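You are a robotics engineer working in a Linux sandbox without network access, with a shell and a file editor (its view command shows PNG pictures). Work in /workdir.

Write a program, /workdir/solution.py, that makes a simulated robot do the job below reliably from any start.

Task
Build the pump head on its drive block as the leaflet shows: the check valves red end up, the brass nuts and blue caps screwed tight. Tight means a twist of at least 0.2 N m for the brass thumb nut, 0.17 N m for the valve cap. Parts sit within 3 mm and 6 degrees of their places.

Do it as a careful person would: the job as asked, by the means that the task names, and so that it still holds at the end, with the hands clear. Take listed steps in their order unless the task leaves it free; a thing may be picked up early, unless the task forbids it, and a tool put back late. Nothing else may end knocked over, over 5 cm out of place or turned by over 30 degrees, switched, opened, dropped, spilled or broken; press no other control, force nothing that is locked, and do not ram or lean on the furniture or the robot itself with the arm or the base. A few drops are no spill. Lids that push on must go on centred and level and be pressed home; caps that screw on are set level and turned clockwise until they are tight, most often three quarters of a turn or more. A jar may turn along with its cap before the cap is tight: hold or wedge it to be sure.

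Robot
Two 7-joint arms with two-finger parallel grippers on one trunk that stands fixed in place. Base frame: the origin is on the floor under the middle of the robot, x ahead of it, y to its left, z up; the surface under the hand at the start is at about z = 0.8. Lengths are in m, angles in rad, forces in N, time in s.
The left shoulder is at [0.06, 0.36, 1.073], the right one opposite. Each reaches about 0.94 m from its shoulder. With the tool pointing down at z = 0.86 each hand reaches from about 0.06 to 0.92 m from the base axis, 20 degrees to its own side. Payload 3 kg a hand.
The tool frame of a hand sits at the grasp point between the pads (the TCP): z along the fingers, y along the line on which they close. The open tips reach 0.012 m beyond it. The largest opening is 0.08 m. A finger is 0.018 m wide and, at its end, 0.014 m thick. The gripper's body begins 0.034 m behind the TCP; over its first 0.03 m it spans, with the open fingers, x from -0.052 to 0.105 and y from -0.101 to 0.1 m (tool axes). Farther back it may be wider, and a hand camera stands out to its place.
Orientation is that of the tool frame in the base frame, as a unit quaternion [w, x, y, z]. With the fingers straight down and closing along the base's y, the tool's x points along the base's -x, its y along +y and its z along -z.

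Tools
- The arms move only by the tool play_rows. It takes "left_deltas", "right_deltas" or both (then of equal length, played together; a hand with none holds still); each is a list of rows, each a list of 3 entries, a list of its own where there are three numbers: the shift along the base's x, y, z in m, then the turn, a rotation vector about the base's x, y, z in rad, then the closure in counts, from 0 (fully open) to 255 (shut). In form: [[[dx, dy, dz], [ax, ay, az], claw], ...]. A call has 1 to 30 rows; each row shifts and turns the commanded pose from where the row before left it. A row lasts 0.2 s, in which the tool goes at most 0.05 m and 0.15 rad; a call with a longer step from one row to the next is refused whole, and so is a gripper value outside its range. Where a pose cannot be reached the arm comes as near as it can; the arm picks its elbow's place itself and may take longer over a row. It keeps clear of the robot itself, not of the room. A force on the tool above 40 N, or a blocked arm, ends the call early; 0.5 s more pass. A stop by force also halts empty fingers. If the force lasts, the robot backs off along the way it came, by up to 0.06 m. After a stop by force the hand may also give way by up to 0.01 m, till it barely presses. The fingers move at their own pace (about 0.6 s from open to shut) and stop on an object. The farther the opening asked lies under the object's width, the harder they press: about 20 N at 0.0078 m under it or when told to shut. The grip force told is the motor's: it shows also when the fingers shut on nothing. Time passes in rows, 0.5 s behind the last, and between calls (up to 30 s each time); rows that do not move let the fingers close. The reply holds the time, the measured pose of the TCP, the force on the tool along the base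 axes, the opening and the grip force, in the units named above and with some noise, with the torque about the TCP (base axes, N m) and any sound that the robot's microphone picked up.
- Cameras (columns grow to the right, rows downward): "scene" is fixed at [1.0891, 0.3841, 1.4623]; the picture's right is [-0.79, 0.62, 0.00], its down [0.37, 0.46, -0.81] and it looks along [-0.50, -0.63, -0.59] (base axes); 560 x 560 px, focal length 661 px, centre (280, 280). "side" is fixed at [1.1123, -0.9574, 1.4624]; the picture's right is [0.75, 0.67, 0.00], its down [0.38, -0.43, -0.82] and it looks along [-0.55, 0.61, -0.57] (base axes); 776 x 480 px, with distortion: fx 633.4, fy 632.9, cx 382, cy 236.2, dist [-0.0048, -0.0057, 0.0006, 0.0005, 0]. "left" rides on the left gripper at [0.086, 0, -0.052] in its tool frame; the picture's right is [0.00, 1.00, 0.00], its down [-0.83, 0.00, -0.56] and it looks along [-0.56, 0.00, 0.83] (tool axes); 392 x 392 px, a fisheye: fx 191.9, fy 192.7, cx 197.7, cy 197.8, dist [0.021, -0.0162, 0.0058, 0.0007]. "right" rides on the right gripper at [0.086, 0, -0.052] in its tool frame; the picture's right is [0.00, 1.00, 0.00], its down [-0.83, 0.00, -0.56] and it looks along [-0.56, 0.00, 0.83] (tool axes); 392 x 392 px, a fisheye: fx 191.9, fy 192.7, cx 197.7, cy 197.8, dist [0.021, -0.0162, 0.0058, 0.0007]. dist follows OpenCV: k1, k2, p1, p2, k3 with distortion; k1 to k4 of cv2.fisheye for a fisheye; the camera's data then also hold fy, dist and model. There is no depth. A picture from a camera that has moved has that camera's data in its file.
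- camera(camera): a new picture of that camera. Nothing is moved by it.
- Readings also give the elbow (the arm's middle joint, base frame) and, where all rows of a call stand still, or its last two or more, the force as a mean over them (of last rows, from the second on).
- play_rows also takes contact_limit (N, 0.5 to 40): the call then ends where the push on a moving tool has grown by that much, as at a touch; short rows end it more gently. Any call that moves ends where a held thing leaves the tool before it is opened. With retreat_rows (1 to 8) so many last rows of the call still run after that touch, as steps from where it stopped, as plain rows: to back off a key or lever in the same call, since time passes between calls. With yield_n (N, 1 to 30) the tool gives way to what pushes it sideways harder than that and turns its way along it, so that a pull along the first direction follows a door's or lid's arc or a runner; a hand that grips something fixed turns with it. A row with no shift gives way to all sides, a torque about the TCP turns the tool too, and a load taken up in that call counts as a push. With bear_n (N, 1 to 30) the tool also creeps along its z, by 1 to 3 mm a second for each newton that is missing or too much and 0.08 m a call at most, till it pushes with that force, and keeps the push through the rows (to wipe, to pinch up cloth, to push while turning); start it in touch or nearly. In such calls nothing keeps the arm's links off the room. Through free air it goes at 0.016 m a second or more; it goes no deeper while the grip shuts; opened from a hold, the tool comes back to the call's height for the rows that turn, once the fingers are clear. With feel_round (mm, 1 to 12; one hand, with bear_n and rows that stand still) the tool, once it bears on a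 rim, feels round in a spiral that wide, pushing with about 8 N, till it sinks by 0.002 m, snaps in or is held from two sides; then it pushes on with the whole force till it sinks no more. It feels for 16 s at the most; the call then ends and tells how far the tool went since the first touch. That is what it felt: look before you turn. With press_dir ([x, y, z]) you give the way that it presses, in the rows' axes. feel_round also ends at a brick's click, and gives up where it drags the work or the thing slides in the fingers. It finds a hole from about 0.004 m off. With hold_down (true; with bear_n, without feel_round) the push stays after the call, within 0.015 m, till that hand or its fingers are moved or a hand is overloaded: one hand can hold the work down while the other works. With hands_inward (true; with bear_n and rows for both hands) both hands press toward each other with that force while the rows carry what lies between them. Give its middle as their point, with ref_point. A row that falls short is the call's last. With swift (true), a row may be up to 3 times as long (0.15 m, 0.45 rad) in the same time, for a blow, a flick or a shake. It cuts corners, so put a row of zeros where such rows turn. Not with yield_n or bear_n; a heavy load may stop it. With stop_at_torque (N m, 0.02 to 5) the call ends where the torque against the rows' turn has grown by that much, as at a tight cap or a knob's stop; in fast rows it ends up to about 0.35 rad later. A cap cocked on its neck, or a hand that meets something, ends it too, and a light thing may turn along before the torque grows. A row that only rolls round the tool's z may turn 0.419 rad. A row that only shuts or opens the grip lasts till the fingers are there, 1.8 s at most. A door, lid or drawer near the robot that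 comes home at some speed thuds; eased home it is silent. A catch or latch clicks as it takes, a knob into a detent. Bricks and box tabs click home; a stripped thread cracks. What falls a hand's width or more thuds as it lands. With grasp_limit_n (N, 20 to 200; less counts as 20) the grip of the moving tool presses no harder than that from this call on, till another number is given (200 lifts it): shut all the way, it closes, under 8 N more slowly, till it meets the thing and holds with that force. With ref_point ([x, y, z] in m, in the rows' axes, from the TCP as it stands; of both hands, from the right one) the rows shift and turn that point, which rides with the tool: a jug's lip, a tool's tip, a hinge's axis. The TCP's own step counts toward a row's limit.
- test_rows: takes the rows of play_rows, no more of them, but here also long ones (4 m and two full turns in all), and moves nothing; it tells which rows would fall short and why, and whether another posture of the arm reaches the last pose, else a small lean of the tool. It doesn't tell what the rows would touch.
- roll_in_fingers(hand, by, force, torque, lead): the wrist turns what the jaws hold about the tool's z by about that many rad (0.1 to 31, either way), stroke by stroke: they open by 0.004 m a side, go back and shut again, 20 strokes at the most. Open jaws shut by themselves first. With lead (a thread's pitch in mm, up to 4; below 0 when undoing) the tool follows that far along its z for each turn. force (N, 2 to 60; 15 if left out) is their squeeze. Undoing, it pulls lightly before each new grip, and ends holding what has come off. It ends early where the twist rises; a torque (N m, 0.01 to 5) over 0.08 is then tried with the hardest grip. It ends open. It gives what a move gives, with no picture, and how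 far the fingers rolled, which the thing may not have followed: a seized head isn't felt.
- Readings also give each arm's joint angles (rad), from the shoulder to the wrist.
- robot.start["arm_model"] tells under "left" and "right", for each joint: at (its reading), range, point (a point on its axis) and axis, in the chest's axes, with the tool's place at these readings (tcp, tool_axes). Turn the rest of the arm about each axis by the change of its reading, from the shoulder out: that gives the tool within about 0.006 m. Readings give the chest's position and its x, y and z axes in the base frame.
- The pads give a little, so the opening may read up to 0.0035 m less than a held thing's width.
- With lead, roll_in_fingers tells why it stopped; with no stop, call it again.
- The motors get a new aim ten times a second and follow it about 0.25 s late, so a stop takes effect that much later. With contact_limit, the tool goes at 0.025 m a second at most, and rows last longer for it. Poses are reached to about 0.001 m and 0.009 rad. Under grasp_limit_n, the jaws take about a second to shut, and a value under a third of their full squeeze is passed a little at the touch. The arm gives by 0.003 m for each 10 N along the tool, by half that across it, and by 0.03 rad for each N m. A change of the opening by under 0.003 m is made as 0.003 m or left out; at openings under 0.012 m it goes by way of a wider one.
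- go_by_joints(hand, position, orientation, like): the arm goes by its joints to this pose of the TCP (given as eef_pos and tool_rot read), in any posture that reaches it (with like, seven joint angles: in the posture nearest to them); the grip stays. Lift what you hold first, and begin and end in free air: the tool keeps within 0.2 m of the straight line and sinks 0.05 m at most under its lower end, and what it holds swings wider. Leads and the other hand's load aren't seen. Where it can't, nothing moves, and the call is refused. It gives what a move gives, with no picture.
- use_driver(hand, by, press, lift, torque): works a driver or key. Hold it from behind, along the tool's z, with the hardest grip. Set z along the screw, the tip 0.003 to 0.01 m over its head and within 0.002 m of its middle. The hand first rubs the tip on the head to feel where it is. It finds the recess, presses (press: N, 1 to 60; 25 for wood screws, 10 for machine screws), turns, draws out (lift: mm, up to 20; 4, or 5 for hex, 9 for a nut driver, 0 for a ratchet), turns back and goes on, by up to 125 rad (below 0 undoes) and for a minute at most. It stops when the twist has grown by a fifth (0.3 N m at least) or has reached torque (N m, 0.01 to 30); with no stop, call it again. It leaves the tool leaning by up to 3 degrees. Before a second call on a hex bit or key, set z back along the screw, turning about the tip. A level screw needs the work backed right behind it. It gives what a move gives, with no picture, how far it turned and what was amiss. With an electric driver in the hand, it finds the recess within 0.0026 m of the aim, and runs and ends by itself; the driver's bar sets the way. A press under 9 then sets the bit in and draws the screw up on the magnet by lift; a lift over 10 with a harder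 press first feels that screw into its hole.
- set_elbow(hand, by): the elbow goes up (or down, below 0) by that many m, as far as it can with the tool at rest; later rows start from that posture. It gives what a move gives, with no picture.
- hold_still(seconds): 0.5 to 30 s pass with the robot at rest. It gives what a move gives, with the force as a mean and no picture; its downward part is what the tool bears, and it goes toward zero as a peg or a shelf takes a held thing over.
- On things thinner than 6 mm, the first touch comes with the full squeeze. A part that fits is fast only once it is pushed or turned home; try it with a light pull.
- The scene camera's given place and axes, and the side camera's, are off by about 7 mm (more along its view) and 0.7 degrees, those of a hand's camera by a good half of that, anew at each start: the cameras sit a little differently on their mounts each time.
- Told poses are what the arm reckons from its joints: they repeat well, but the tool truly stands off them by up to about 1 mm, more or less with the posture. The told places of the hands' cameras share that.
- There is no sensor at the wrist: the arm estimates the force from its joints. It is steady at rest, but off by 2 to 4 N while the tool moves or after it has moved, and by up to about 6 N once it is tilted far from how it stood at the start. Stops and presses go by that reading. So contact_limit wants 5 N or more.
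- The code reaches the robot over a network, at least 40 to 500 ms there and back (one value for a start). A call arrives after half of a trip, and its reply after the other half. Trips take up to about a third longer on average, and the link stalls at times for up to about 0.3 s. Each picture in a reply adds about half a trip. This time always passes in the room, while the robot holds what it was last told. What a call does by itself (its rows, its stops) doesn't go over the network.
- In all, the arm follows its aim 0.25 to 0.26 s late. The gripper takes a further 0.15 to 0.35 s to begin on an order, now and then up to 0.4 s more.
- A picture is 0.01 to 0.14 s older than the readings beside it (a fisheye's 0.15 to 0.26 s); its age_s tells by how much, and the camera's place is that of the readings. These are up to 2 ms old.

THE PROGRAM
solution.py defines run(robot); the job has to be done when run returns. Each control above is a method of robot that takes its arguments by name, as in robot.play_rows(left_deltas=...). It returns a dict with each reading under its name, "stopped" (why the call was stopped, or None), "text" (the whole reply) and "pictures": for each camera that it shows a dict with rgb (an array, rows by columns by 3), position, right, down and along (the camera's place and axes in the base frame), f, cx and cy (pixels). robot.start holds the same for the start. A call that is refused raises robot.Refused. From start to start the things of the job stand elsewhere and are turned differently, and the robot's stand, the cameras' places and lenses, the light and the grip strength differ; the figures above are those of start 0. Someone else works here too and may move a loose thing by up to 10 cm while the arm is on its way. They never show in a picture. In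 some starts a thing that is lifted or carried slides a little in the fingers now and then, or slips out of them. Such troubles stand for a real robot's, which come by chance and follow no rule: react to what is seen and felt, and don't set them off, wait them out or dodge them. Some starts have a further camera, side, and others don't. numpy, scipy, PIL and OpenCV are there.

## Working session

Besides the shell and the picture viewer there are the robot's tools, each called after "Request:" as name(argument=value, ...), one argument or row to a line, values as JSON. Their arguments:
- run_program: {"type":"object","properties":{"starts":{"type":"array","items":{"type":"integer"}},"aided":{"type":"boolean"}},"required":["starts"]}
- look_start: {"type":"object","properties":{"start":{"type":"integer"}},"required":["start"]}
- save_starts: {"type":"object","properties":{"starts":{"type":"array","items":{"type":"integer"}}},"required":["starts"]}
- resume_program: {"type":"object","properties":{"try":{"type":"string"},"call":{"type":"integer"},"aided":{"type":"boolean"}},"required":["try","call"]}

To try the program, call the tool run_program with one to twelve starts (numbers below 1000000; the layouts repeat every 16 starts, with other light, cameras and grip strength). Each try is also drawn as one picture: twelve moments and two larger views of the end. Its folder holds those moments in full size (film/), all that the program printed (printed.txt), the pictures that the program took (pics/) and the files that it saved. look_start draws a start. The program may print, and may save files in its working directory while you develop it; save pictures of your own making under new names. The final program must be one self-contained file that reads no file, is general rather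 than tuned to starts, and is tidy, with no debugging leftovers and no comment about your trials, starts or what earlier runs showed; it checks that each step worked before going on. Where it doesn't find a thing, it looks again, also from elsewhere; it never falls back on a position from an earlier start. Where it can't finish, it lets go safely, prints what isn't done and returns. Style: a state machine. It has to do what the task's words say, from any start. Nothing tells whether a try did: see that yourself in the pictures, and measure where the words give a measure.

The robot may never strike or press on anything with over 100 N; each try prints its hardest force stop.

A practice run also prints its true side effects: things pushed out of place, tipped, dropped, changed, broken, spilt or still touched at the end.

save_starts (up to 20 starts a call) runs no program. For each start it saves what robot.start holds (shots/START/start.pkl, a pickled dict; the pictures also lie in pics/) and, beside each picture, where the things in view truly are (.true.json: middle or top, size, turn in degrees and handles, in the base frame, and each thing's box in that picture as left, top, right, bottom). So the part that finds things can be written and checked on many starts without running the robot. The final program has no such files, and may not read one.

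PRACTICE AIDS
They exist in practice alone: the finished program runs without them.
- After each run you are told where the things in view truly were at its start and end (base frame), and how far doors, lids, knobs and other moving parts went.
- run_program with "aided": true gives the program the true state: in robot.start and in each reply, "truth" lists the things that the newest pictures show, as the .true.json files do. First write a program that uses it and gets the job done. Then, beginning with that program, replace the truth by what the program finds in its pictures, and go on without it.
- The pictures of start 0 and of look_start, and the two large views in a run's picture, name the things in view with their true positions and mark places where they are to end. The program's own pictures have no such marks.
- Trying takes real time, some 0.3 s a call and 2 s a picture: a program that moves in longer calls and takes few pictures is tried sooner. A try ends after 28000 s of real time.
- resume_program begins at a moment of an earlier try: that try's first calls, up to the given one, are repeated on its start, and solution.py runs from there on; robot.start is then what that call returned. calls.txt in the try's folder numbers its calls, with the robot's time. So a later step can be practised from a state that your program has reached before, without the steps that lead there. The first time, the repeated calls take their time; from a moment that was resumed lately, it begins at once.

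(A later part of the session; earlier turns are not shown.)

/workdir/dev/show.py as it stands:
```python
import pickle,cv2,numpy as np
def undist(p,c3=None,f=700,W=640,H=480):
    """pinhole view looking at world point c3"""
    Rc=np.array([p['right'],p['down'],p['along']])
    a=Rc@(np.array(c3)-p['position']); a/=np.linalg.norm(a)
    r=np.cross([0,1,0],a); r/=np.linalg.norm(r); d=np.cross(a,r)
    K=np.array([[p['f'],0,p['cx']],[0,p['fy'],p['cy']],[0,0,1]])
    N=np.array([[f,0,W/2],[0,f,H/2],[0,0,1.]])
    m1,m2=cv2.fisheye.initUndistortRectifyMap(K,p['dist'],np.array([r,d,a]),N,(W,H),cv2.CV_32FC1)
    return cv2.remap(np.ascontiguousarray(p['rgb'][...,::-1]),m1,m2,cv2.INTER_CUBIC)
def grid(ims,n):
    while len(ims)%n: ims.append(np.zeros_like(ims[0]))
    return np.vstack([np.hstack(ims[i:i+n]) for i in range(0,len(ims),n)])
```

```bash
cd /workdir; sed -n 1,400p src/60_job.py
```

```text
# ---------------------------------------------------------------------------- the job

ON_BLOCK = np.array([0.0006, 0.0006, 0.0004, 0.001, 0.001, 0.007])
SEATED = np.array([0.001, 0.001, 0.003, 0.002, 0.002, 0.01])
IN_HAND = np.array([0.0002, 0.0006, 0.0002, 0.002, 0.004, 0.003])
SLID = np.array([0.0003, 0.0006, 0.002, 0.002, 0.004, 0.003])
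SWUNG = np.array([0.0003, 0.0006, 0.002, 0.002, 0.05, 0.003])
TURNED = np.array([0.0006, 0.0005, 0.002, 0.05, 0.002, 0.05])  # along the link's own axes
BASE_PLAY = 0.0005
OVERHEAD = 0.13
ASIDE = 0.4  # how far the leaflet is slid out of the way
MOST_TRIES, MOST_ROUNDS = 24, 6

# Places of the left camera over the bench (mirrored for the right one), high up and lower down.
HIGH_LOOKS = ((0.45, 0.5, math.pi), (0.45, 0.15, math.pi), (0.72, 0.15, -1.57), (0.72, 0.5, -1.57))
LOW_LOOKS = ((0.48, 0.1), (0.66, 0.1), (0.85, 0.1), (0.85, 0.33), (0.66, 0.33), (0.48, 0.33),
             (0.52, 0.56), (0.78, 0.56))
# Looks at the block: heading against the way out from the shoulder, lean, slant and distance.
BLOCK_LOOKS = ((-1.57, 0, 0.55, 0.17), (3.14, 0, 0.55, 0.17), (3.14, 0.4, 0, 0.17),
               (3.14, -0.3, 0.8, 0.2), (1.57, 0, 0, 0.14), (1.57, 0, 0.55, 0.17))


def find_slide(shape, hold, down, views):
    """The pose that best explains the views, of a part that may have slid down between the pads.

    A part that is not round may also have swung about them.
    """
    finds = []
    for by, swing in grid_of((0.002, 0.005, 0.008), (0,) if shape.is_round else (-0.12, 0, 0.12)):
        thing = Thing(shape, nudged(hold, by * down, (0, swing, 0), PAD * UP))
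        fit([thing], views, SLID if shape.is_round else SWUNG, 4)
        finds.append(Find(support(thing, views), thing))
    return ranked(finds)[0]


def find_turn(hold, views):
    """How far the link has turned about its own upright, between pads that hold it end to end."""
    finds = []
    for by, turn in grid_of((0, 0.003), (-0.1, 0, 0.1)):
        thing = Thing(LINK, nudged(hold, by * UP) @ upright(0, 0, 0, turn))
        fit([thing], views, TURNED, 4, axes=hold[:3, :3])
        finds.append(Find(support(thing, views), thing))
    return yaw_of(inverse(hold) @ ranked(finds)[0].thing.pose)


class Job:
    """The state machine.  Each state is a method that returns the next state."""

    def __init__(self, robot):
        self.robot = robot
        readings = dict(robot.start)
        self.arms = [Arm(robot, side, readings) for side in ("left", "right")]
        self.arm = self.builder = None
        self.scene = Scene()
        self.survey_views = []
        self.steps = [(fitting, x) for fitting in FITTINGS for x in fitting.places]
        self.fitting = self.x = self.part = self.grasp = self.spot = self.turn = self.facing = None
        self.origin = self.lost_at = self.leaflet_home = None
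        self.offset = np.zeros(3)
        self.gaps, self.failures, self.abandoned = [], [], []
        self.tries = 0

    def run(self):
        state = self.survey
        while state:
            self.scene.least = max(FAINT, SEEN - 0.01 * self.tries)
            try:
                state = state()
            except Exception as trouble:
                note("error", trouble)
                print(f"{state.__name__}: {trouble}")
                self.tries += 1
                state = self.recover
            if state and self.tries > MOST_TRIES:
                state = self.abandon if self.steps and self.builder else self.finish

    # Where things belong

    def place_at(self, height, turn=0.0):
        """The pose of the present part over its place, with its foot so high on the block."""
        return nudged(self.scene.block.pose @ upright(self.x, 0, height, turn), self.offset)

    def holding_at(self, pose):
        return stance_of(pose @ inverse(self.arm.hold))

    def foot_height(self):
        return self.part.pose[2, 3] - self.scene.block.pose[2, 3]

    # Looking

    def nearest_arm(self, point):
        return min(self.arms, key=lambda arm: norm(arm.shoulder - point))

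    def use(self, arm):
        """Makes this the working arm, with the other one out of its way."""
        if self.arm not in (arm, None):
            self.park(self.arm)
        self.arm = arm

    def park(self, arm):
        side = math.copysign(0.55, arm.shoulder[1])
        arm.travel(stance_at((0.46, side, HIGH + 0.04), math.pi), self.scene.cloud())

    def look_at(self, target, yaw=None, lean=0.3, slant=0.0, distance=0.24):
        """A view of a point, from as near to the wish as the arm can get; none if it can't."""
        arm, cloud = self.arm, self.scene.cloud()
        wish = (arm.stance[3], lean, slant, distance, 0.1) if yaw is None else (yaw, lean, slant, distance)
        stance = arm.viewpoint(target, cloud, *wish)
        return [arm.look()] if stance is not None and arm.try_travel(stance, cloud) else []

    def views_about(self, stance):
        """Views from both sides of a stance and then from the stance itself, where the arm ends."""
        arm, cloud = self.arm, self.scene.cloud()
        while not arm.is_clear(stance, cloud, 0.011, 0.012) and stance[2] < HIGH:
            stance = raised(stance, 0.005)
        ahead, aside = heading(stance[3] + np.array([0, math.pi / 2]))
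        views = []
        for a, b, c in ((-0.06, 0.04, 0), (-0.06, -0.04, 0), (-0.06, 0, 0.02), (0, 0.06, 0),
                        (0, -0.06, 0), (0.04, 0.04, 0), (0.04, -0.04, 0), (0, 0, 0.05)):
            other = np.append(stance[:3] + a * ahead + b * aside + c * UP, stance[3:])
            if len(views) < 2 and arm.can_take(other, cloud) and arm.try_travel(other, cloud):
                views.append(self.look())
        arm.travel(stance, cloud)
        return views + [self.look()]

    def look(self):
        """A view from where the arm stands, with a check on any load."""
        view = self.arm.look()
        if self.arm.held:
            self.check_hold(view)
        return view

    def has_width(self):
        """Whether the fingers stand as far apart as the planned grasp needs."""
        return self.arm.grips and (self.grasp.skew or abs(self.arm.opening - self.grasp.width) < 0.0035)

    def check_hold(self, view):
        """Makes sure that the part is still in the fingers, and follows it if it has turned or slid."""
        arm, shape = self.arm, self.part.shape
        if not self.has_width():
            raise Trouble(f"the {shape.name} is not in the fingers")
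        views = [view.in_hand()]
        turn = find_turn(arm.hold, views) if shape is LINK and arm.opening > 2 * BORE_X else 0.0
        if abs(turn) > 0.02:
            print(f"the {shape.name} has turned in the fingers")
            arm.take(self.part, arm.hold @ upright(0, 0, 0, turn))
        kept = Thing(shape, arm.hold)
        fit([kept], views, IN_HAND, reach=3)
        note("hold", kept, views)
        merit, slid = find_slide(shape, arm.hold, -arm.pose[2, :3], views)
        note("slide", merit, slid, kept, views)
        if merit < support(kept, views) + 0.1 or norm(slid.cloud() - kept.cloud()).max() < 0.0015:
            return kept.pose
        print(f"the {shape.name} has slid in the fingers")
        arm.take(self.part, slid.pose)
        return slid.pose

    def lose(self, thing):
        print(f"the {thing.shape.name} is not where it was")
        self.lost_at = thing.middle
        self.tries += 1
        return self.search

    # Planning

    def ways_to_fit(self, hold, gap=0.002):
        fitting, builder = self.fitting, self.builder
        return placings(builder, Thing(fitting.shape, self.place_at(fitting.stop)), hold,
                        self.scene.cloud(self.part), fitting.width + 0.009, OVERHEAD - fitting.stop,
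                        builder.easy_yaw(self.scene.block.middle), gap)

    @contextlib.contextmanager
    def trying(self, stance):
        """Notes a stance as failed, unless the hand gets through with it."""
        self.failures.append(stance)
        yield
        self.failures.pop()

    def has_failed(self, stance):
        """Whether the hand has already failed to get into much the same stance."""
        return any(norm(stance[:3] - other[:3]) < 0.05 and norm(wrap(stance[3:] - other[3:])) < 0.1
                   for other in self.failures)

    def direct_grasp(self, part, cloud, slants, gap):
        """The plainest grasp from which the builder can fit a standing part, or None."""
        for grasp in grasps(self.builder, part, self.fitting, slants) if part.tilt < 0.05 else ():
            if (grasp.cost < 0.5 and grasp.width == self.fitting.width and not self.has_failed(grasp.stance)
                    and is_free(grasp, cloud, gap) and next(self.ways_to_fit(grasp.hold), None) is not None):
                return grasp
        return None

    def grasps_to_lay(self, arm, part, cloud, tilt, care, manner):
        """The free grasps from which an arm can lay a part on the bench at a tilt."""
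        options = grasps(arm, part, self.fitting, SLANTS if part.tilt < 0.05 else LEANING, manner)
        return (grasp for grasp in options if not self.has_failed(grasp.stance)
                and way_to_lay(part.shape, grasp, tilt, care) and is_free(grasp, cloud, manner.gap))

    def is_handy(self, part, cloud):
        """Whether the builder could fit a part from its pose, or else raise it by a quarter turn."""
        if part.tilt < 0.05:
            return self.direct_grasp(part, cloud, PLUMB, 0.01) is not None
        tilt = LYING if part.tilt > 2.8 else 0.0
        return any(self.grasps_to_lay(self.builder, part, cloud, tilt, 1.0, ROOMY._replace(gap=0.01)))

    def find_spot(self, grasp, tilt, care=1.0):
        """A handy spot of the bench to which a grasp can bring the part, at a tilt; or None."""
        shape, cloud = self.fitting.shape, self.scene.cloud(self.part)
        way = way_to_lay(shape, grasp, tilt, care)
        if way is None:
            return None
        arm, hold = grasp.arm.holding(self.part, grasp.hold, grasp.width), inverse(pose_of(way.stance)) @ way.pose
        room = 0.07 if tilt == 0 and abs(way.stance[4]) < 0.6 else 0.12
        free = itertools.islice(free_spots(Thing(shape, way.pose), self.builder, cloud, room), 400)
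        poses = (pose @ upright(0, 0, 0, turn) for pose in free for turn in itertools.islice(
            placings(arm, Thing(shape, pose), hold, cloud, grasp.width + PLAY, 0.07, grasp.stance[3], 0.008), 1))
        spots = (Spot(pose, stance_of(pose @ inverse(hold))) for pose in itertools.islice(poses, 150))
        handy = (spot for spot in spots
                 if not self.has_failed(spot.stance) and self.is_handy(Thing(shape, spot.pose), cloud))
        return next((spot for spot in itertools.islice(handy, 0, 40, 4)
                     if next(arm.clear_ways(grasp.stance, spot.stance, cloud, 12), None)), None)

    def plan_shift(self, tilt, care, manner):
        """Looks for a grasp and a spot with which to lay the part down at a tilt.  Tells if it found them."""
        cloud = self.scene.cloud()
        options = [grasp for arm in self.arms for grasp in itertools.islice(
            self.grasps_to_lay(arm, self.part, cloud, tilt, care, manner), 4)]
        for self.grasp in sorted(options, key=lambda g: g.cost + 0.3 * (g.arm is not self.builder)):
            self.spot = self.find_spot(self.grasp, tilt, care)
            if self.spot:
                return True
        return False

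    # States: finding the things

    def survey(self):
        """Looks over the bench from high up, for the block and the leaflet."""
        self.arm, self.survey_views = None, []
        for arm in self.arms:
            arm.rise(arm.lifted(arm.stance, HIGH)[2] - arm.stance[2])
            self.park(arm)
        shift = 0.05 * heading(2.4 * self.tries) * bool(self.tries)
        for arm in self.arms:
            self.use(arm)
            side = math.copysign(1, arm.shoulder[1])
            for x, y, yaw in HIGH_LOOKS:
                stance = stance_with_eye(shift + (x, side * y, 0), side * yaw, 0.3)
                if arm.try_travel(raised(stance, HIGH - stance[2]), NOTHING):
                    self.survey_views.append(arm.look())
        self.scene.find_landmarks(self.survey_views)
        return self.calibrate

    def calibrate(self):
        """Looks at the block from all round with each camera."""
        block = self.scene.block
        self.survey_views = []
        for arm in reversed(self.arms):
            self.use(arm)
            top = apply(block.pose, (0, 0, 0.05))
            outward = bearing(arm.shoulder, top)
            views = [view for yaw, *wish in BLOCK_LOOKS for view in self.look_at(top, outward + yaw, *wish)]
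            if len(views) < 3 or not self.scene.calibrate(block, views):
                raise Trouble(f"the {arm.side} camera does not agree with the drive block")
            self.survey_views += views
        self.builder = self.nearest_arm(block.middle)
        return self.sweep

    def sweep(self):
        """Looks over the whole bench from lower down, and takes stock of the parts."""
        views, self.survey_views = self.survey_views, []
        shift = 0.05 * heading(2.4 * self.tries) * bool(self.tries)
        for arm in sorted(self.arms, key=lambda arm: arm is not self.arm):
            self.use(arm)
            arm.open_wide(self.scene.cloud())
            for x, y in LOW_LOOKS:
                views += self.look_at(shift + (x, math.copysign(y, arm.shoulder[1]), BENCH))
        if self.tries > MOST_TRIES / 2:
            self.scene.illusions.clear()
        self.scene.check_stock(views, WORK_AREA)
        self.scene.take_stock(views, WORK_AREA)
        if self.scene.missing() and self.tries < 2:
            self.tries += 1
            return self.sweep
        return self.choose

    def search(self):
        """Looks around the place where something went astray."""
        centre = np.append(self.lost_at[:2], BENCH)
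        if not self.arm.held:
            if norm(centre - self.arm.shoulder) > 0.9:
                self.use(self.nearest_arm(centre))
            self.arm.open_wide(self.scene.cloud())
        views = self.look_at(centre, distance=0.2)
        for angle in np.arange(4) * math.pi / 2 + 0.8 * self.tries:
            views += self.look_at(centre + 0.08 * heading(angle), distance=0.2)
        self.scene.check_stock(views, around(centre, 0.12))
        self.scene.take_stock(views, around(centre, 0.2))
        return self.choose

    def examine(self):
        """Looks from all round at a part that may have fallen, to be sure of it and of how it lies."""
        part = self.part
        self.use(self.nearest_arm(part.middle))
        self.arm.open_wide(self.scene.cloud())
        views = [view for yaw in yaw_of(part.pose) + ALL_ROUND[::6]
                 for view in self.look_at(part.middle, yaw, 0.0, 0.55, 0.16)]
        self.scene.forget(part)
        known = list(self.scene.things)
        self.scene.take_stock(views, around(part.middle, 0.03 + part.shape.radius))
        found = [thing for thing in self.scene.others(*known) if thing.shape is part.shape]
        for thing in found:
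            thing.doubtful = norm(thing.middle - part.middle) > 0.03
        if all(thing.doubtful for thing in found):
            self.scene.illusions.append(part)
            self.tries += 1
        if found:
            return self.choose
        return self.search if self.lost_at is not None and len(self.scene.illusions) % 3 else self.sweep

    # States: fetching a part

    def choose(self):
        """Goes on with the present step, or takes up the next."""
        if not self.steps:
            return self.return_leaflet if self.leaflet_offset() > 0.02 else self.finish
        if self.arm.held:
            return self.carry
        if self.part and self.part.fitted:
            return self.inspect
        self.fitting, self.x = self.steps[0]
        for self.part in self.loose_parts():
            if self.part.doubtful:
                return self.examine
        if self.loose_parts():
            return self.plan
        print(f"no {self.fitting.shape.name} is known")
        self.scene.astray.add(self.fitting.shape)
        self.tries += 3
        return self.sweep

    def loose_parts(self):
        """The parts of the present kind that are yet to be fitted, the handiest first."""
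        loose = [thing for thing in self.scene.all_of(self.fitting.shape) if not thing.fitted]
        return sorted(loose, key=lambda thing: norm(thing.middle - self.scene.block.middle))

    def plan(self):
        """Finds a grasp from which a part can be fitted, else one to stand it up or bring it nearer."""
        cloud, self.spot = self.scene.cloud(), None
        for self.part in self.loose_parts():
            self.grasp = self.direct_grasp(self.part, cloud, PLUMB if self.fitting.pitch else NEAR_PLUMB, 0.004)
            if self.grasp:
                return self.approach
        at_ease = Thing(self.fitting.shape, upright(0.6, self.builder.shoulder[1], BENCH))
        if not self.is_handy(at_ease, NOTHING):
            raise Trouble("the hand has no room at the block")
        for self.part in self.loose_parts():
            if any(self.plan_shift(tilt, care, manner)
                   for manner in (ROOMY, SNUG) for tilt in no_worse(self.part) for care in (0.4, 1.0)):
                return self.approach
            tilt = min(no_worse(self.part), key=lambda tilt: abs(tilt - self.part.tilt))
            if self.part.tilt > 0.1 and self.plan_shift(tilt, 1.0, SKEW):
                return self.approach
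        in_the_way = norm(self.scene.leaflet.middle - self.builder.shoulder) < 0.55
        return self.move_leaflet if in_the_way and self.leaflet_offset() < ASIDE / 2 else self.drag

    def approach(self):
        """Goes over the part and measures it from close by."""
        self.use(self.grasp.arm)
        self.arm.open_wide(self.scene.cloud())
        part, before = self.part, self.part.pose
        with self.trying(self.grasp.stance):
            views = self.views_about(raised(self.grasp.stance, 0.055))
        if not self.scene.measure(part, views):
            return self.lose(part)
        self.grasp = self.grasp._replace(
            stance=stance_of(part.pose @ inverse(before) @ pose_of(self.grasp.stance)))
        return self.pick

    def pick(self):
        """Grips the part and lifts it."""
        arm, part, (_, _, stance, hold, _, opening, _) = self.arm, self.part, self.grasp
        with self.trying(stance):
            arm.open_to(opening)
            arm.glide(arm.line_to(raised(stance, 0.04)))
            unloaded = arm.push
            if arm.feel_toward(stance, 0.005) > 0.004:
                raise Trouble(f"something is in the way of the {part.shape.name}")
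            arm.settle(stance)
            if arm.push > unloaded + 6:
                arm.rise(0.002)
            view = arm.look()
            note("between", part, view)
            if support(part, [view], self.scene.others(), if_hidden=1.0) < 0.08:
                raise Trouble(f"the {part.shape.name} is not between the fingers")
            arm.open_to(0)
            if not self.has_width():
                raise Trouble(f"the fingers did not shut on the {part.shape.name}")
        miss = apply(inverse(pose_of(stance)), arm.pose[:3, 3])
        self.origin = Spot(part.pose, stance)
        arm.take(part, nudged(hold, -miss * [1, 0, 1]))
```

```bash
cd /workdir; sed -n 401,900p src/60_job.py
```

```text
        arm.rise(0.025)
        arm.hold[1, 3] = self.check_hold(arm.look())[1, 3]
        return self.carry if self.spot is None else self.set_down

    def set_down(self):
        """Puts the part down on its free spot of the bench, feeling for the touch."""
        arm, part, (pose, stance) = self.arm, self.part, self.spot
        with self.trying(stance):
            arm.travel(raised(stance, 0.02), self.scene.cloud())
        opening = min(arm.opening + PLAY, FULL_OPENING)
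        arm.feel_toward(over_floor(raised(stance, -0.1), opening), 0.002, 6)
        arm.release(opening)
        part.pose = pose
        back = backed(arm.stance, 0.04)
        if norm(stance[4:]) > 0.3 and min(arm.spare_reach(back), arm.room(back, self.scene.cloud(part), opening)) > 0:
            arm.glide(arm.line_to(back, 0.005))
        arm.rise(0.05)
        self.tries += 1
        if abs(stance[5]) > 0.3:
            self.lost_at = part.middle
            return self.search
        return self.plan

    def drag(self):
        """Draws a part that no hand can grip toward the robot, under the finger tips."""
        part = self.part
        if part.shape not in (PLATE, HEAD) and part.tilt < 1:
            raise Trouble(f"no hand can get at the {part.shape.name}")
        self.use(self.nearest_arm(part.middle))
        arm = self.arm
        arm.open_wide(self.scene.cloud())
        cloud = self.scene.cloud(part)
        views = self.views_about(raised(drag_way(arm, part, cloud)[0], 0.06))
        if not self.scene.measure(part, views):
            return self.lose(part)
        first, *way = drag_way(arm, part, cloud)
        arm.open_to(0)
        arm.travel(raised(first, 0.015), self.scene.cloud())
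        arm.press(12)
        sunk = arm.stance[2] - first[2]
        note("drag", first, way[-1], sunk, arm.push)
        arm.play([raised(stance, sunk) for stance in way for _ in range(2)])
        note("dragged", arm.push)
        arm.rise(0.04)
        part.pose = nudged(part.pose, (way[-1] - first)[:3])
        self.lost_at = part.middle
        self.tries += 2
        return self.search

    # States: making way for the elbow

    def leaflet_offset(self):
        if self.leaflet_home is None:
            return 0.0
        return norm((self.scene.leaflet.pose - self.leaflet_home)[:2, 3])

    def locate_leaflet(self):
        leaflet = self.scene.leaflet
        inward = -math.copysign(1, leaflet.middle[1])
        views = [view for x, y, z in ((0.08, 0.2, -0.1), (0.08, 0.05, -0.1), (0.0, 0.2, 0.0))
                 for view in self.look_at(leaflet.middle + (x, inward * y, z), distance=0.33)]
        note("views", views)
        leaflet.pose = find_leaflet(views, around(leaflet.middle, 0.35)).pose

    def slide_leaflet(self, offset):
        """Pinches the leaflet's inner edge, and slides it along the bench to an offset from home."""
        leaflet = self.scene.leaflet
        self.use(self.nearest_arm(leaflet.middle))
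        arm = self.arm
        arm.open_wide(self.scene.cloud())
        self.locate_leaflet()
        if self.leaflet_home is None:
            self.leaflet_home = leaflet.pose
        first, *way = leaflet_way(arm, leaflet, self.leaflet_home, offset, self.scene.cloud(leaflet))
        arm.open_to(PINCH_OPENING)
        arm.travel(backed(first, 0.05), self.scene.cloud())
        if arm.feel_toward(first, 0.005) < 0.004:
            arm.open_to(0)
            hold = inverse(arm.pose) @ leaflet.pose
            note("pinch", first, arm.opening, arm.reading("force"))
            arm.play(way, contact_limit=14)
            note("slid", arm.opening, arm.reading("force"))
            leaflet.pose = arm.pose @ hold
            arm.open_to(PINCH_OPENING)
        arm.glide(arm.line_to(backed(arm.stance, 0.05), 0.01))
        self.locate_leaflet()
        note("leaflet at", leaflet, self.leaflet_offset())

    def move_leaflet(self):
        """Slides the leaflet aside, for the elbow can't stretch over it."""
        self.slide_leaflet(ASIDE)
        self.tries += 1
        return self.plan

    def return_leaflet(self):
        """Slides the leaflet back to where it stood."""
        self.slide_leaflet(0.0)
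        self.tries += 2
        return self.choose

    # States: fitting a part

    def carry(self):
        """Brings the part over its place, and measures the place from there."""
        self.turn = next(self.ways_to_fit(self.arm.hold, 0.0), None)
        if self.turn is None:
            raise Trouble("the hand has no room at the block")
        height = max(OVERHEAD, self.fitting.entry + 0.022)
        views = self.views_about(self.holding_at(self.place_at(height, self.turn)))
        return self.insert if self.measure_place(views) else self.lose(self.scene.block)

    def measure_place(self, views):
        """Refines the block's pose, and finds where the part's base lies within its play."""
        if not self.scene.measure(self.scene.block, views):
            return False
        base, self.offset = self.scene.all_of(self.fitting.base)[0], np.zeros(3)
        if base.fitted:
            merit, found = try_guess(base.shape, base.pose, views, self.scene.others(base), ON_BLOCK)
            place = self.place_at(self.fitting.seat)[:3, 3]
            shift = (apply(found.pose @ inverse(base.pose), place) - place) * [1, 1, 0]
            note("offset", merit, shift)
            if merit > SEEN:
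                self.offset = unit(shift) * min(norm(shift), BASE_PLAY)
        return True

    def insert(self):
        """Lowers the part onto its place; where it catches on a rim, it feels for the hole."""
        arm, fitting = self.arm, self.fitting
        over, home = (self.holding_at(self.place_at(height, self.turn))
                      for height in (fitting.entry + 0.004, fitting.stop))
        if arm.feel_toward(over, 0.005) > 0.004:
            raise Trouble("something is in the way over the block")
        arm.settle(over)
        hold = arm.hold
        self.look()
        if arm.hold is not hold:
            self.tries += 1
            return self.carry
        arm.feel_toward(home, 0.003)
        note("insert", self.foot_height(), arm.push)
        for attempt in range(4):
            if self.foot_height() < fitting.stop + (0.0007 if fitting.pitch and not attempt else 0.0018):
                self.gaps = []
                return self.let_go
            if fitting.shape is LINK and self.foot_height() > fitting.entry - 0.0008:
                break  # rubbed round on top of the caps, it would swing in the fingers
            arm.feel_round()
            note("felt", self.foot_height(), arm.push)
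        raise Trouble(f"the {self.part.shape.name} does not go in")

    def let_go(self):
        """Leaves the part on its place; a threaded one gets a first turn, so that it takes hold."""
        arm, fitting, part = self.arm, self.fitting, self.part
        if fitting.pitch:
            low, _ = self.sector(arm.stance, 0.0)
            arm.roll_by(np.clip(arm.turn_to(low), -1.2, 0))
        arm.release(fitting.width + 0.009)
        part.pose, part.fitted = self.place_at(fitting.stop, self.turn), True
        self.facing = arm.stance[3]
        if not part.shape.is_round:
            self.facing -= wrap(4 * (self.facing - yaw_of(part.pose))) / 4
        part.fast = not fitting.pitch and part.shape is not LINK
        return self.inspect

    def inspect(self):
        """Checks by sight how the part sits at its place, and whether it has to go further down."""
        self.use(self.builder)
        arm, fitting, part = self.arm, self.fitting, self.part
        arm.rise(0.03)
        arm.open_wide(self.scene.cloud())
        over = self.place_at(fitting.seat + fitting.grip + 0.05)[:3, 3]
        views = self.views_about(stance_at(over, self.facing))
        if not self.measure_place(views):
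            return self.lose(self.scene.block)
        seat = self.place_at(fitting.seat, self.turn)
        guesses = grid_of(np.linspace(0, max(fitting.stop - fitting.seat, 0.004), 3),
                          (0, -0.13, 0.13) if part.shape is LINK else (0,))
        merit, found = ranked(
            try_guess(part.shape, nudged(seat, by * UP, turn * UP), views, self.scene.others(part), SEATED, 5.0)
            for by, turn in guesses)[0]
        *aside, proud = (found.pose - seat)[:3, 3]
        note("seated", merit, (found.pose - seat)[:3, 3], views)
        if merit < SEEN or norm(aside) > 0.003 or proud < -0.002 or norm(turn_between(seat, found.pose)) > 0.06:
            part.pose, part.fitted = found.pose, False
            return self.lose(part)
        if (proud > 0.002 or not part.fast) and len(self.gaps) < MOST_ROUNDS:
            part.pose = nudged(seat, proud * UP)
            return self.screw if fitting.pitch else self.push_home
        if proud > 0.003:
            raise Trouble(f"the {part.shape.name} does not go down to its seat")
        part.pose = nudged(seat, -self.offset)
        self.steps.pop(0)
        self.part, self.failures, self.tries = None, [], 0
        return self.choose

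    def sector(self, stance, sink):
        cloud = self.scene.cloud(self.part)
        return clear_sector(self.arm, stance, sink, cloud, self.fitting.width + SNUG_PLAY)

    def screw(self):
        """Turns the part down its thread, stroke by stroke, and on against its seat."""
        arm, fitting, part = self.arm, self.fitting, self.part
        seated = self.place_at(fitting.seat + fitting.grip)[:3, 3]
        proud = max(0.0, self.foot_height() - fitting.seat)
        to_turn = math.tau * (proud / fitting.pitch + 0.7)
        low, high = self.sector(stance_at(seated + proud * UP, arm.stance[3]), proud)
        note("sector", low, high, seated, proud)
        if high - low < 0.4:
            raise Trouble(f"the hand has no room to turn the {part.shape.name}")
        while to_turn > 0:
            arm.open_to(fitting.width + SNUG_PLAY)
            arm.roll_to(stance_at(seated + proud * UP, high))
            arm.open_to(0)
            if abs(arm.opening - fitting.width) > 0.0035:
                raise Trouble(f"the {part.shape.name} is not on its thread")
            angle = min(high - low, max(to_turn, 0.5))
            sink = min(proud, fitting.pitch * angle / math.tau)
            arm.roll_by(-angle, -sink)
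            proud, to_turn = proud - sink, to_turn - angle
            note("stroke", arm.push)
        arm.open_to(fitting.width + SNUG_PLAY)
        return self.tighten

    def bear_on_top(self, yaw, force):
        """Presses the finger tips on the part's top.  Returns the gap that is left to its seat."""
        arm, fitting = self.arm, self.fitting
        seated = self.place_at(fitting.seat + fitting.top + TIPS)[:3, 3]
        over = stance_at(seated + (fitting.stop - fitting.seat + 0.003) * UP, yaw)
        arm.rise(max(0.0, over[2] - arm.stance[2]))
        arm.roll_to(raised(over, arm.stance[2] - over[2]))
        arm.open_to(fitting.tips)
        arm.settle(over)
        arm.press(force)
        gap = arm.pose[2, 3] - seated[2]
        if gap < -0.0025:
            raise Trouble(f"the {self.part.shape.name} is not felt where it should be")
        self.part.pose = self.place_at(fitting.seat + gap, self.turn)
        return gap

    def tighten(self):
        """Twists the part under the finger tips, which pass on more than the pads do.

        It is tight when it takes the twist, and a whole round has brought it no lower.
        """
        arm, fitting = self.arm, self.fitting
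        low, high = self.sector(arm.stance, 0.0)
        end = max(low, high - 1.2)
        self.gaps.append(self.bear_on_top(high, 26))
        felt = arm.roll_by(arm.turn_to(end), step=0.07, stop_at_torque=fitting.twist + 0.03)
        note("twist", self.gaps[-1], arm.push, felt)
        if felt:
            self.bear_on_top(high, 26)
            arm.roll_by(arm.turn_to(end), step=0.07)
        note("twisted", arm.push)
        arm.rise(0.02)
        earlier, latest = [math.inf, *self.gaps][-2:]
        self.part.fast = felt and latest < 0.0015 and earlier - latest < 0.0003
        return self.inspect if self.part.fast or len(self.gaps) % 3 == 0 else self.screw

    def push_home(self):
        """Presses the part onto its seat."""
        self.gaps.append(self.bear_on_top(self.arm.stance[3], 32))
        note("push", self.gaps[-1], self.arm.push)
        self.part.fast = self.gaps[-1] < 0.0015
        return self.inspect

    # States: trouble, and the end

    def recover(self):
        """Gets the hand clear after a setback, puts down what it holds, and looks again."""
        for arm in self.arms:
            arm.aim = arm.pose
        if self.builder is None:
            return self.survey
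        arm = self.arm
        if arm.held and arm.grips:
            if not self.has_width():
                # It may hang by its very top.
                top = arm.held.cloud()[:, 2].max() - apply(arm.pose, PAD * UP)[2]
                arm.hold = nudged(arm.hold, -top * arm.pose[2, :3])
            grasp = Grasp(0.0, arm, arm.stance, arm.hold, arm.opening, arm.opening + SNUG_PLAY, False)
            spots = (self.find_spot(grasp, tilt) for tilt in no_worse(arm.held))
            self.spot = next(filter(None, spots), self.origin)
            return self.set_down
        self.back_off()
        if self.part is None:
            return self.sweep
        self.lost_at = self.part.middle
        return self.search

    def back_off(self):
        """Lets go of what the fingers grip, and lifts the hand."""
        arm = self.arm
        if arm.held:
            self.scene.forget(arm.held)
            arm.give_up()
        if arm.grips:
            arm.open_to(arm.opening + 0.009)
        arm.rise(arm.lifted(arm.stance, min(arm.stance[2] + 0.05, HIGH))[2] - arm.stance[2])

    def unload(self):
        """Puts down on the spot whatever the hand still carries, and lifts the hand."""
        arm = self.arm
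        if arm.held and arm.grips:
            arm.feel_toward(raised(arm.stance, BENCH - arm.lowest_point(arm.stance)))
        self.back_off()

    def abandon(self):
        """Gives up the steps that are left, with a few tries in hand to tidy up."""
        self.abandoned, self.steps, self.tries = self.steps, [], MOST_TRIES - 6
        self.unload()
        return self.choose

    def finish(self):
        """Takes the hands away, and tells what is not done."""
        self.arm = self.arm or self.arms[0]
        try:
            self.unload()
            self.park(self.arm)
        except (Trouble, self.robot.Refused) as trouble:
            print(f"finish: {trouble}")
        undone = [f"a {fitting.shape.name} is not fitted" for fitting, _ in self.abandoned + self.steps]
        undone += [f"a {thing.shape.name} was not felt to be fast"
                   for thing in self.scene.things if thing.fitted and not thing.fast]
        if self.leaflet_offset() > 0.02:
            undone.append("the leaflet is not back in its place")
        if undone:
            print("not done:", "; ".join(undone))
        else:
            print("done: all parts are seated, and the nuts and caps took their twist")


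def run(robot):
    Job(robot).run()
```

```bash
cd /workdir; ls runs/036_start117/pics/*.png | sed 's/.*\///' | tr '\n' ' ' | cut -c1-2500; echo; cat dev/v1.py | head -40; head -c 1500 runs/036_start117/calls.txt
```

```text
000_left.png 000_right.png 000_scene.png 000_side.png 011_left.png 014_left.png 018_left.png 021_left.png 027_right.png 031_right.png 034_right.png 038_right.png 045_right.png 048_right.png 052_right.png 055_right.png 059_right.png 062_right.png 069_left.png 072_left.png 077_left.png 081_left.png 086_left.png 089_left.png 093_left.png 096_left.png 100_left.png 103_left.png 106_left.png 110_left.png 113_left.png 118_left.png 126_right.png 130_right.png 134_right.png 138_right.png 141_right.png 144_right.png 148_right.png 151_right.png 157_right.png 161_right.png 164_right.png 171_right.png 174_right.png 177_right.png 180_right.png 184_right.png 191_right.png 201_right.png 204_right.png 207_right.png 211_right.png 214_right.png 217_right.png 222_right.png 226_right.png 229_right.png 232_right.png 235_right.png 241_right.png 249_right.png 253_right.png 256_right.png 259_right.png 262_right.png 265_right.png 272_right.png 275_right.png 283_right.png 286_right.png 289_right.png 292_right.png 295_right.png 298_right.png 305_right.png 308_right.png 311_right.png 315_right.png 318_right.png 321_right.png 326_right.png 329_right.png 333_right.png 336_right.png 339_right.png 345_right.png 363_right.png 366_right.png 369_right.png 377_right.png 381_right.png 384_right.png 387_right.png 390_right.png 396_right.png 414_right.png 417_right.png 420_right.png 429_right.png 432_right.png 435_right.png 438_right.png 441_right.png 447_right.png 465_right.png 468_right.png 471_right.png 476_right.png 479_right.png 482_right.png 485_right.png 489_right.png 495_right.png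 512_right.png 515_right.png 518_right.png 526_right.png 530_right.png 533_right.png 536_right.png 539_right.png 543_right.png 560_right.png 563_right.png 566_right.png 574_right.png 578_right.png 581_right.png 584_right.png 587_right.png 590_right.png 607_right.png 610_right.png 613_right.png 618_right.png 621_right.png 624_right.png 627_right.png 630_right.png 637_right.png 654_right.png 657_right.png 660_right.png 666_right.png 669_right.png 672_right.png 675_right.png 678_right.png 681_right.png 698_right.png 701_right.png 704_right.png 710_right.png 713_right.png 716_right.png 719_right.png 723_right.png 729_right.png 745_right.png 749_right.png 752_right.png 757_right.png 760_right.png 763_right.png 766_right.png 769_right.png 772_right.png 789_right.png 792_right.png 795_right.png 802_right.png 805_right.png 808_right.png 811_right.png 814_right.png 820_right.png 837_right.png 840_right.png 843_right.png 

import sys; sys.path.insert(0,'/workdir/dev')
from data import *
ims=[]
for a in sys.argv[1:]:
    run,idx=a.split(':'); R=records('/workdir/runs/'+run)
    for i in map(int,idx.split(',')):
        im=cv2.resize(bgr(view_of(R[i])),None,fx=1.25,fy=1.25); cv2.putText(im,f'{run[4:]} {i}',(5,15),0,.5,(0,255,255),1); ims.append(im)
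while len(ims)%3: ims.append(ims[0]*0)
cv2.imwrite('/workdir/v/a.png',np.vstack([np.hstack(ims[i:i+3]) for i in range(0,len(ims),3)]))
1 1.4 s play_rows
2 1.7 s test_rows
3 4.8 s play_rows
4 6.9 s play_rows
5 7.1 s test_rows
6 10.4 s play_rows
7 10.5 s test_rows
8 12.4 s play_rows
9 12.6 s camera
10 12.9 s test_rows
11 16.0 s play_rows
12 16.2 s camera
13 16.5 s test_rows
14 20.2 s play_rows
15 20.4 s camera
16 20.7 s test_rows
17 23.8 s play_rows
18 24.0 s camera
19 24.3 s test_rows
20 28.0 s play_rows
21 28.2 s test_rows
22 30.1 s play_rows
23 30.3 s camera
24 30.6 s test_rows
25 33.7 s play_rows
26 33.9 s camera
27 34.1 s test_rows
28 37.9 s play_rows
29 38.0 s camera
30 38.4 s test_rows
31 41.5 s play_rows
32 41.6 s camera
33 44.8 s test_rows
34 47.9 s play_rows
35 50.6 s play_rows
36 53.5 s play_rows
37 53.7 s camera
38 54.0 s test_rows
39 57.7 s play_rows
40 57.9 s camera
41 58.2 s test_rows
42 60.2 s play_rows
43 60.4 s camera
44 60.7 s test_rows
45 63.1 s play_rows
46 63.2 s camera
47 63.6 s test_rows
48 67.3 s play_rows
49 67.5 s camera
50 67.8 s test_rows
51 69.7 s play_rows
52 69.9 s camera
53 70.5 s test_rows
54 74.5 s play_rows
55 74.8 s test_rows
56 79.9 s play_rows
57 80.1 s camera
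58 80.4 s test_rows
59 84.1 s play_rows
60 84.3 s camera
61 84.6 s test_rows
62 87.4 s play_rows
63 91.4 s play_rows
64 91.6 s camera
65 91.9 s test_rows
66 95.8 s play_rows
67 96.0 s camera
68 96.3 s test_rows
69 100.0 s play_rows
70 101.4 s set_elbow
71 101.6 s camera
72 101.9 s test_rows
73 103.8 s play_rows
74 104.0 s camera
75 104.6 s test_rows
76 107.5 s play_rows
77 107.7 s camera
78 108.0 s test_rows
79 110.
```

```bash
cd /workdir; cat > dev/pics.py <<'EOF'
import sys,glob,cv2,numpy as np
run=sys.argv[1]; ims=[]
for n in sys.argv[2:]:
    f=glob.glob(f'/workdir/runs/{run}/pics/{int(n):03d}_*.png')[0]
    im=cv2.resize(cv2.imread(f),(392,392)); cv2.putText(im,n,(5,15),0,.5,(0,255,255),1); ims.append(im)
while len(ims)%4: ims.append(ims[0]*0)
cv2.imwrite('/workdir/v/a.png',np.vstack([np.hstack(ims[i:i+4]) for i in range(0,len(ims),4)]))
EOF
python dev/pics.py 036_start117 229 232 235 241 249 253 256 259 262 265 272 275 283 286 289 292
```

```text
(no output)
```

View /workdir/v/a.png

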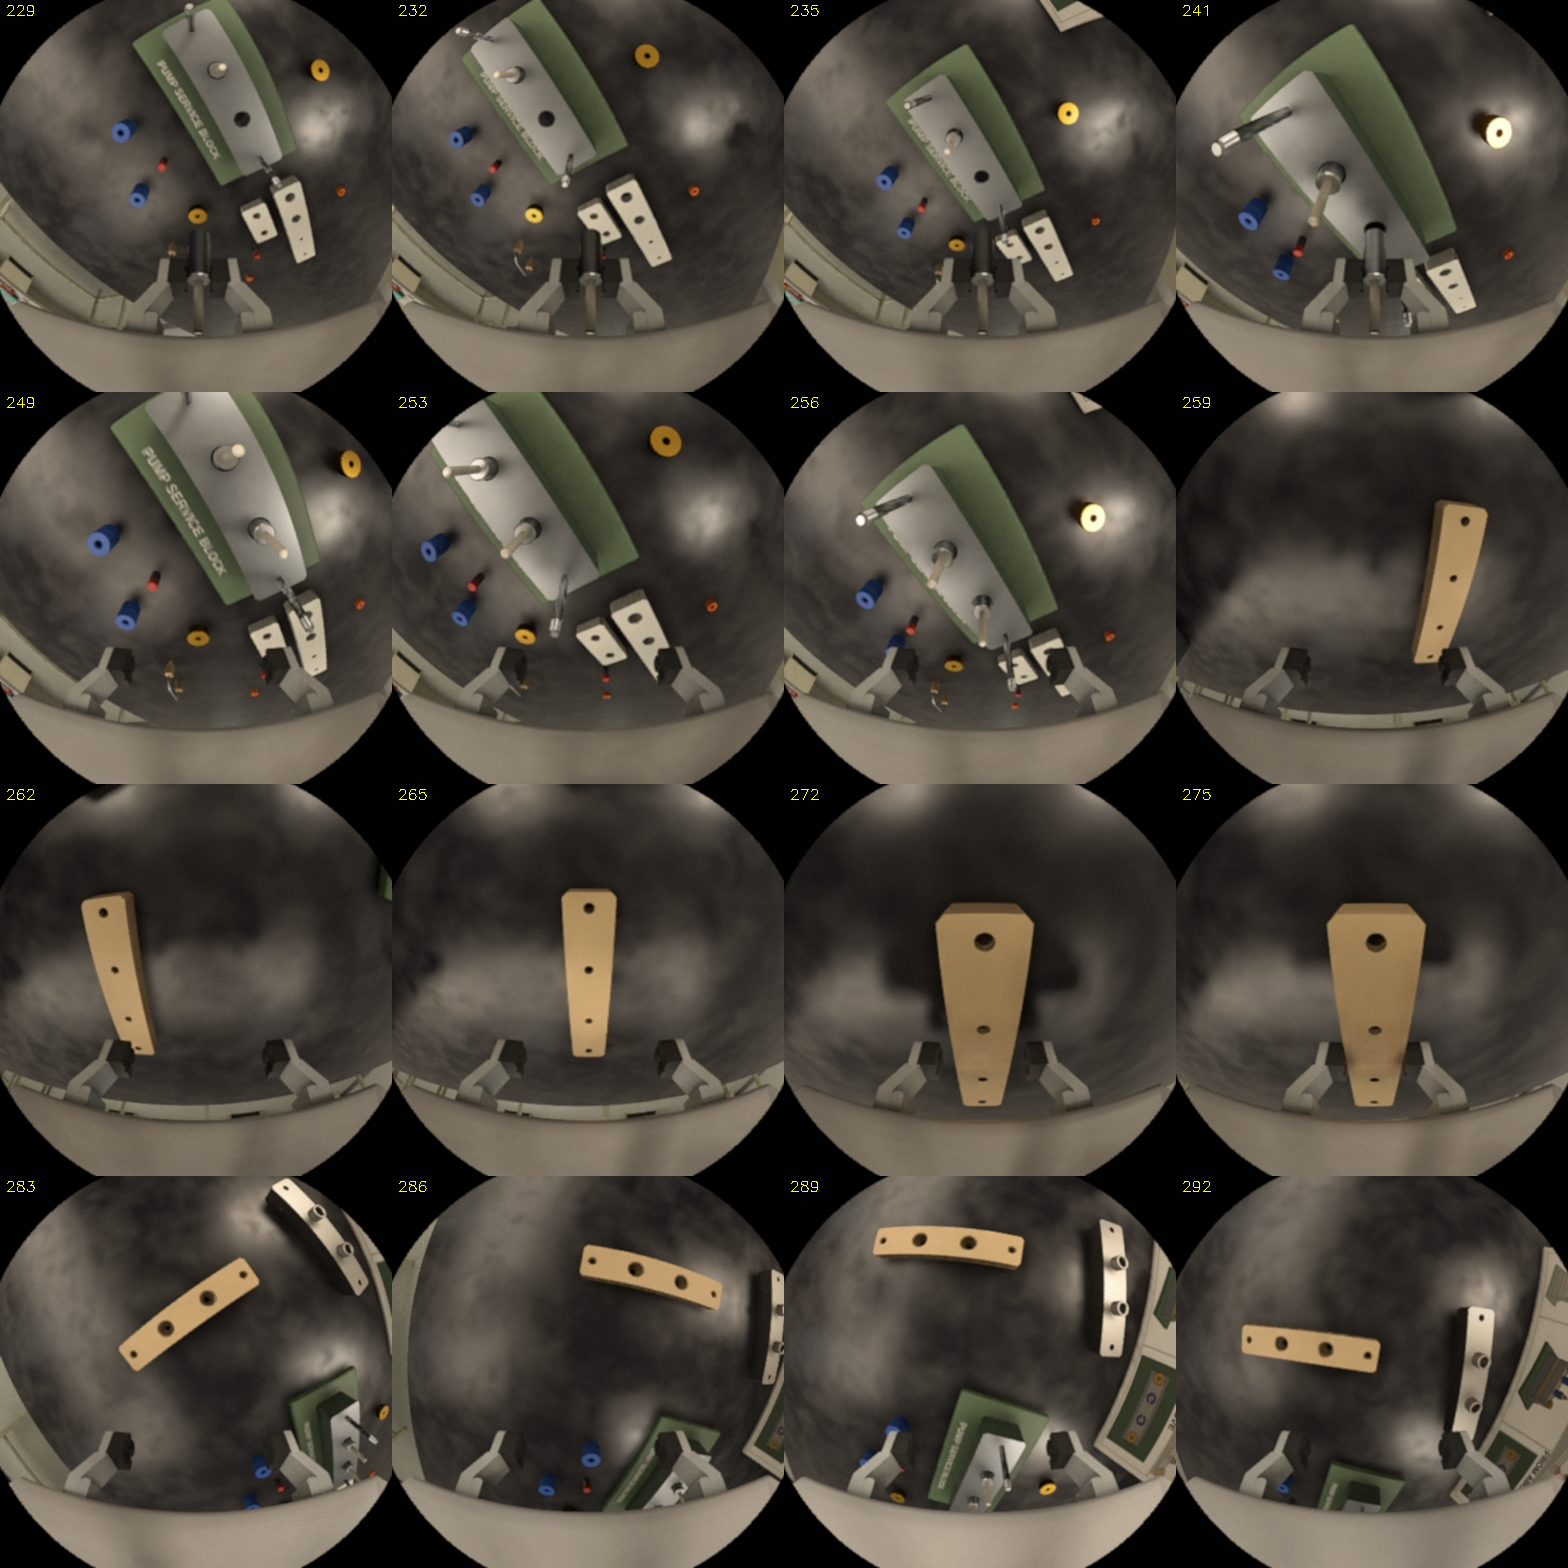

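```bash
cd /workdir; cat dev/blind.py; cat dev/plans.py; cat dev/data.py; ls shots | tr '\n' ' '; cat runs/036_start127/printed.txt
```

```text
"""mock run of the motion logic: vision always agrees"""
import sys,os,time,io,contextlib,importlib.util,numpy as np
sys.path.insert(0,'/workdir/dev'); from mock import Mock
os.makedirs('/tmp/mock',exist_ok=True); os.chdir('/tmp/mock')
spec=importlib.util.spec_from_file_location('sol','/workdir/solution.py'); S=importlib.util.module_from_spec(spec); spec.loader.exec_module(S)
S.fit=lambda *a,**k:None; S.support=S.rating=lambda *a,**k:1.0; S.Job.check_hold=lambda s,v:s.arm.hold; S.save_rec=lambda:None
S.Scene.measure=lambda *a,**k:True; S.Scene.calibrate=lambda *a,**k:True; S.Scene.take_stock=S.Scene.check_stock=lambda *a,**k:None
S.find_leaflet=lambda v,a:S.JOB[0].scene.leaflet
S.note=lambda k,*a: S.log('  ',k,*a) if k=='sector' else None
for n in map(int,sys.argv[1:]):
    m=Mock(n); m.job=lambda:S.JOB[0]; t=time.time(); out=io.StringIO()
    def landmarks(s,views):
        s.things=S.true_things([m.start['truth']])
        if not s.all_of(S.LEAFLET): s.things.append(S.Thing(S.LEAFLET,S.upright(.974,.408,.8,-1.57)))
    S.Scene.find_landmarks=landmarks
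    with contextlib.redirect_stdout(out):
        try: S.run(m)
        except TimeoutError: print('TIMEOUT')
    L=out.getvalue().splitlines()
    print(n,'calls',m.calls,'sim',round(m.r['time_s']),'cpu',round(time.time()-t,1),'pics',len(S.REC),'setdowns',sum('SET_DOWN' in l for l in S.LOG),'sectors',[round(float(l.split()[3])-float(l.split()[2]),1) for l in S.LOG if 'sector' in l])
    for l in L[:7]: print('    ',l[:170],flush=True)
    open(f'/tmp/mock/log{n}.txt','w').write('\n'.join(S.LOG))
    S.REC.clear(); S.CALLS.clear(); S.LOG.clear()
"""plans every part of a layout on its own, and the routes for it"""
import sys,os,time,importlib.util,numpy as np,math
sys.path.insert(0,'/workdir/dev'); from mock import Mock
spec=importlib.util.spec_from_file_location('sol',os.environ.get('SOL','/workdir/solution.py')); S=importlib.util.module_from_spec(spec); spec.loader.exec_module(S)
S.note=lambda *a:None
def setup(n):
    m=Mock(n%16); j=S.Job(m); j.scene.things=S.true_things([m.start['truth']]); j.arm=j.arms[0]
    if not j.scene.all_of(S.LEAFLET): j.scene.things.append(S.Thing(S.LEAFLET,S.upright(.974,.408,.8,-1.57)))
    j.builder=j.nearest_arm(j.scene.block.middle)
    return j
def plan_all(j,limit=99):
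    out=[]
    while j.steps:
        j.part=None; j.choose(); t=time.time(); st=j.plan(); t=time.time()-t; g=j.grasp; p=j.part
        r=min(S.norm((p.middle-a.shoulder)[:2]) for a in j.arms); name=f"{p.shape.name.split()[-1]}({p.middle[0]:.2f},{p.middle[1]:.2f},r{r:.2f})"+(f' {t:.0f}s' if t>2 else '')
        if st.__name__=='move_leaflet':
            L=j.scene.leaflet; j.leaflet_home=L.pose; arm=j.nearest_arm(L.middle)
            try: w=S.leaflet_way(arm,L,L.pose,S.ASIDE,j.scene.cloud(L)); out.append(f"LEAFLET for {name} {w[0].round(2)}")
            except S.Trouble as e: out.append(f'**{e}')
            L.pose=S.leaflet_track(L.pose,min(S.ASIDE,S.OUTERMOST-abs(L.pose[1,3]))); continue
        if st.__name__!='approach': out.append(f"**{name} {st.__name__}"+('(nospot)' if g else ''))
        elif j.spot is not None: out.append(f"{name} {g.arm.side[0]} l{g.stance[4]:.2f}"+(f" ROLL{g.stance[5]:.2f}" if g.stance[5] else '')+f"->({j.spot.pose[0,3]:.2f},{j.spot.pose[1,3]:.2f})")
        elif g.stance[4]: out.append(f"{name} direct l{g.stance[4]:.2f}")
        p.pose=j.place_at(j.fitting.seat); p.fitted=True; j.steps.pop(0)
    if j.leaflet_home is not None:
        L=j.scene.leaflet
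        try: w=S.leaflet_way(j.nearest_arm(L.middle),L,j.leaflet_home,0,j.scene.cloud(L)); out.append(f"BACK {w[0].round(2)}")
        except S.Trouble as e: out.append(f'**back {e}')
    return out
if __name__=='__main__':
  for n in map(int,sys.argv[1:]):
    j=setup(n); t0=time.time(); out=plan_all(j)
    print(n,f'{time.time()-t0:.0f}s','; '.join(out),flush=True)
import sys,pickle,glob,json,cv2,numpy as np,math
sys.path.insert(0,'/workdir/dev')
from lib import *
from show import grid
import lib; lib.note=lambda *a: None
np.set_printoptions(precision=4,suppress=True,linewidth=170)
SHAPES = {'pump drive block': BLOCK, 'wash plate': PLATE, 'pump head': HEAD, 'piston': PISTON, 'piston seal': SEAL, 'check valve': VALVE,
          'link capillary': LINK, 'brass thumb nut': NUT, 'valve cap': CAP, 'leaflet': LEAFLET, 'piston holder': PISTON_HOLDER, 'check valve holder': VALVE_HOLDER}
def true_things(lists):
    out = {}
    for L in lists:
        for t in L or []:
            if t['name'] in SHAPES:
                out[(t['name'], round(t['centre'][0], 2), round(t['centre'][1], 2))] = Thing(SHAPES[t['name']], upright(*t['centre'][:2], t['foot_top_z'][0], math.radians(t['yaw'])))
    return list(out.values())
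def records(folder):
    R=[r for f in sorted(glob.glob(folder+"/rec*.pkl"),key=lambda g:(len(g),g)) for r in pickle.load(open(f,'rb'))]
    return R
def view_of(r,mount=None):
    p=dict(r['picture'])
    if p['rgb'].ndim<3: p['rgb']=cv2.imdecode(p['rgb'],cv2.IMREAD_COLOR)
    if mount is None: mount=Mount(); mount.correct(r['mount'])
    v=View(p,mount,r['tool'],r['opening']); v.tag=r['tag']; v.side=r['side']; v.rec=r; return v
def load(folder):
    R=records(folder); M={'left':Mount(),'right':Mount()}
    V=[]
    for i,r in enumerate(R):
        v=view_of(r,M[r['side']]); v.index=i; V.append(v)
    return V,true_things([r['truth'] for r in R]),M
def bgr(v): return np.clip((v.picture.pixels*v.picture.gains)[...,::-1],0,255).astype(np.uint8).copy()
def draw(v,things,k=1,col=(0,0,255),im=None):
    if im is None: im=cv2.resize(bgr(v),None,fx=k,fy=k,interpolation=cv2.INTER_CUBIC)
    for t in things:
        P=apply(t.pose,t.shape.outline(apply(inverse(t.pose),v.eye))[0]); P=P[v.shows(P)]
        for u in (v.project(P)+.5)*k-.5: cv2.circle(im,(int(round(u[0]*4)),int(round(u[1]*4))),2,col,-1,shift=2)
    return im
def crop(v,things,centre,half=50,k=4,**kw):
    u=v.project(centre); x,y=[int(np.clip(c-half,0,392-2*half)) for c in u]
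    return draw(v,things,k,**kw)[y*k:(y+2*half)*k,x*k:(x+2*half)*k]
def calibrated(folder):
    V,T,M=load(folder); B=[t for t in T if t.shape is BLOCK][0]
    for side in M:
        b=Thing(BLOCK,B.pose.copy()); vs=[v for v in V if v.side==side and v.tag=='cal']; others=[t for t in T if t is not B]
        fit([b],vs,reach=9,blockers=others,calibrate=True); fit([b],vs,reach=3,blockers=others,calibrate=True)
    return V,T,M
FOLDERS=[f[:-8] for f in sorted(glob.glob('/workdir/runs/00[789]_start*/rec.pkl'))]
0 1 10 11 12 13 14 15 2 3 4 5 6 7 8 9 calibrate: the left camera does not agree with the drive block
carry: the right arm has no clear way
carry: the right arm has no clear way
carry: the right arm has no clear way
carry: the right arm has no clear way
carry: the right arm has no clear way
carry: the right arm has no clear way
carry: the right arm has no clear way
carry: the right arm has no clear way
carry: the right arm has no clear way
carry: the right arm has no clear way
carry: the right arm has no clear way
carry: the right arm has no clear way
carry: the right arm has no clear way
not done: a brass thumb nut is not fitted; a brass thumb nut is not fitted; a check valve is not fitted; a check valve is not fitted; a valve cap is not fitted; a valve cap is not fitted; a link capillary is not fitted
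```

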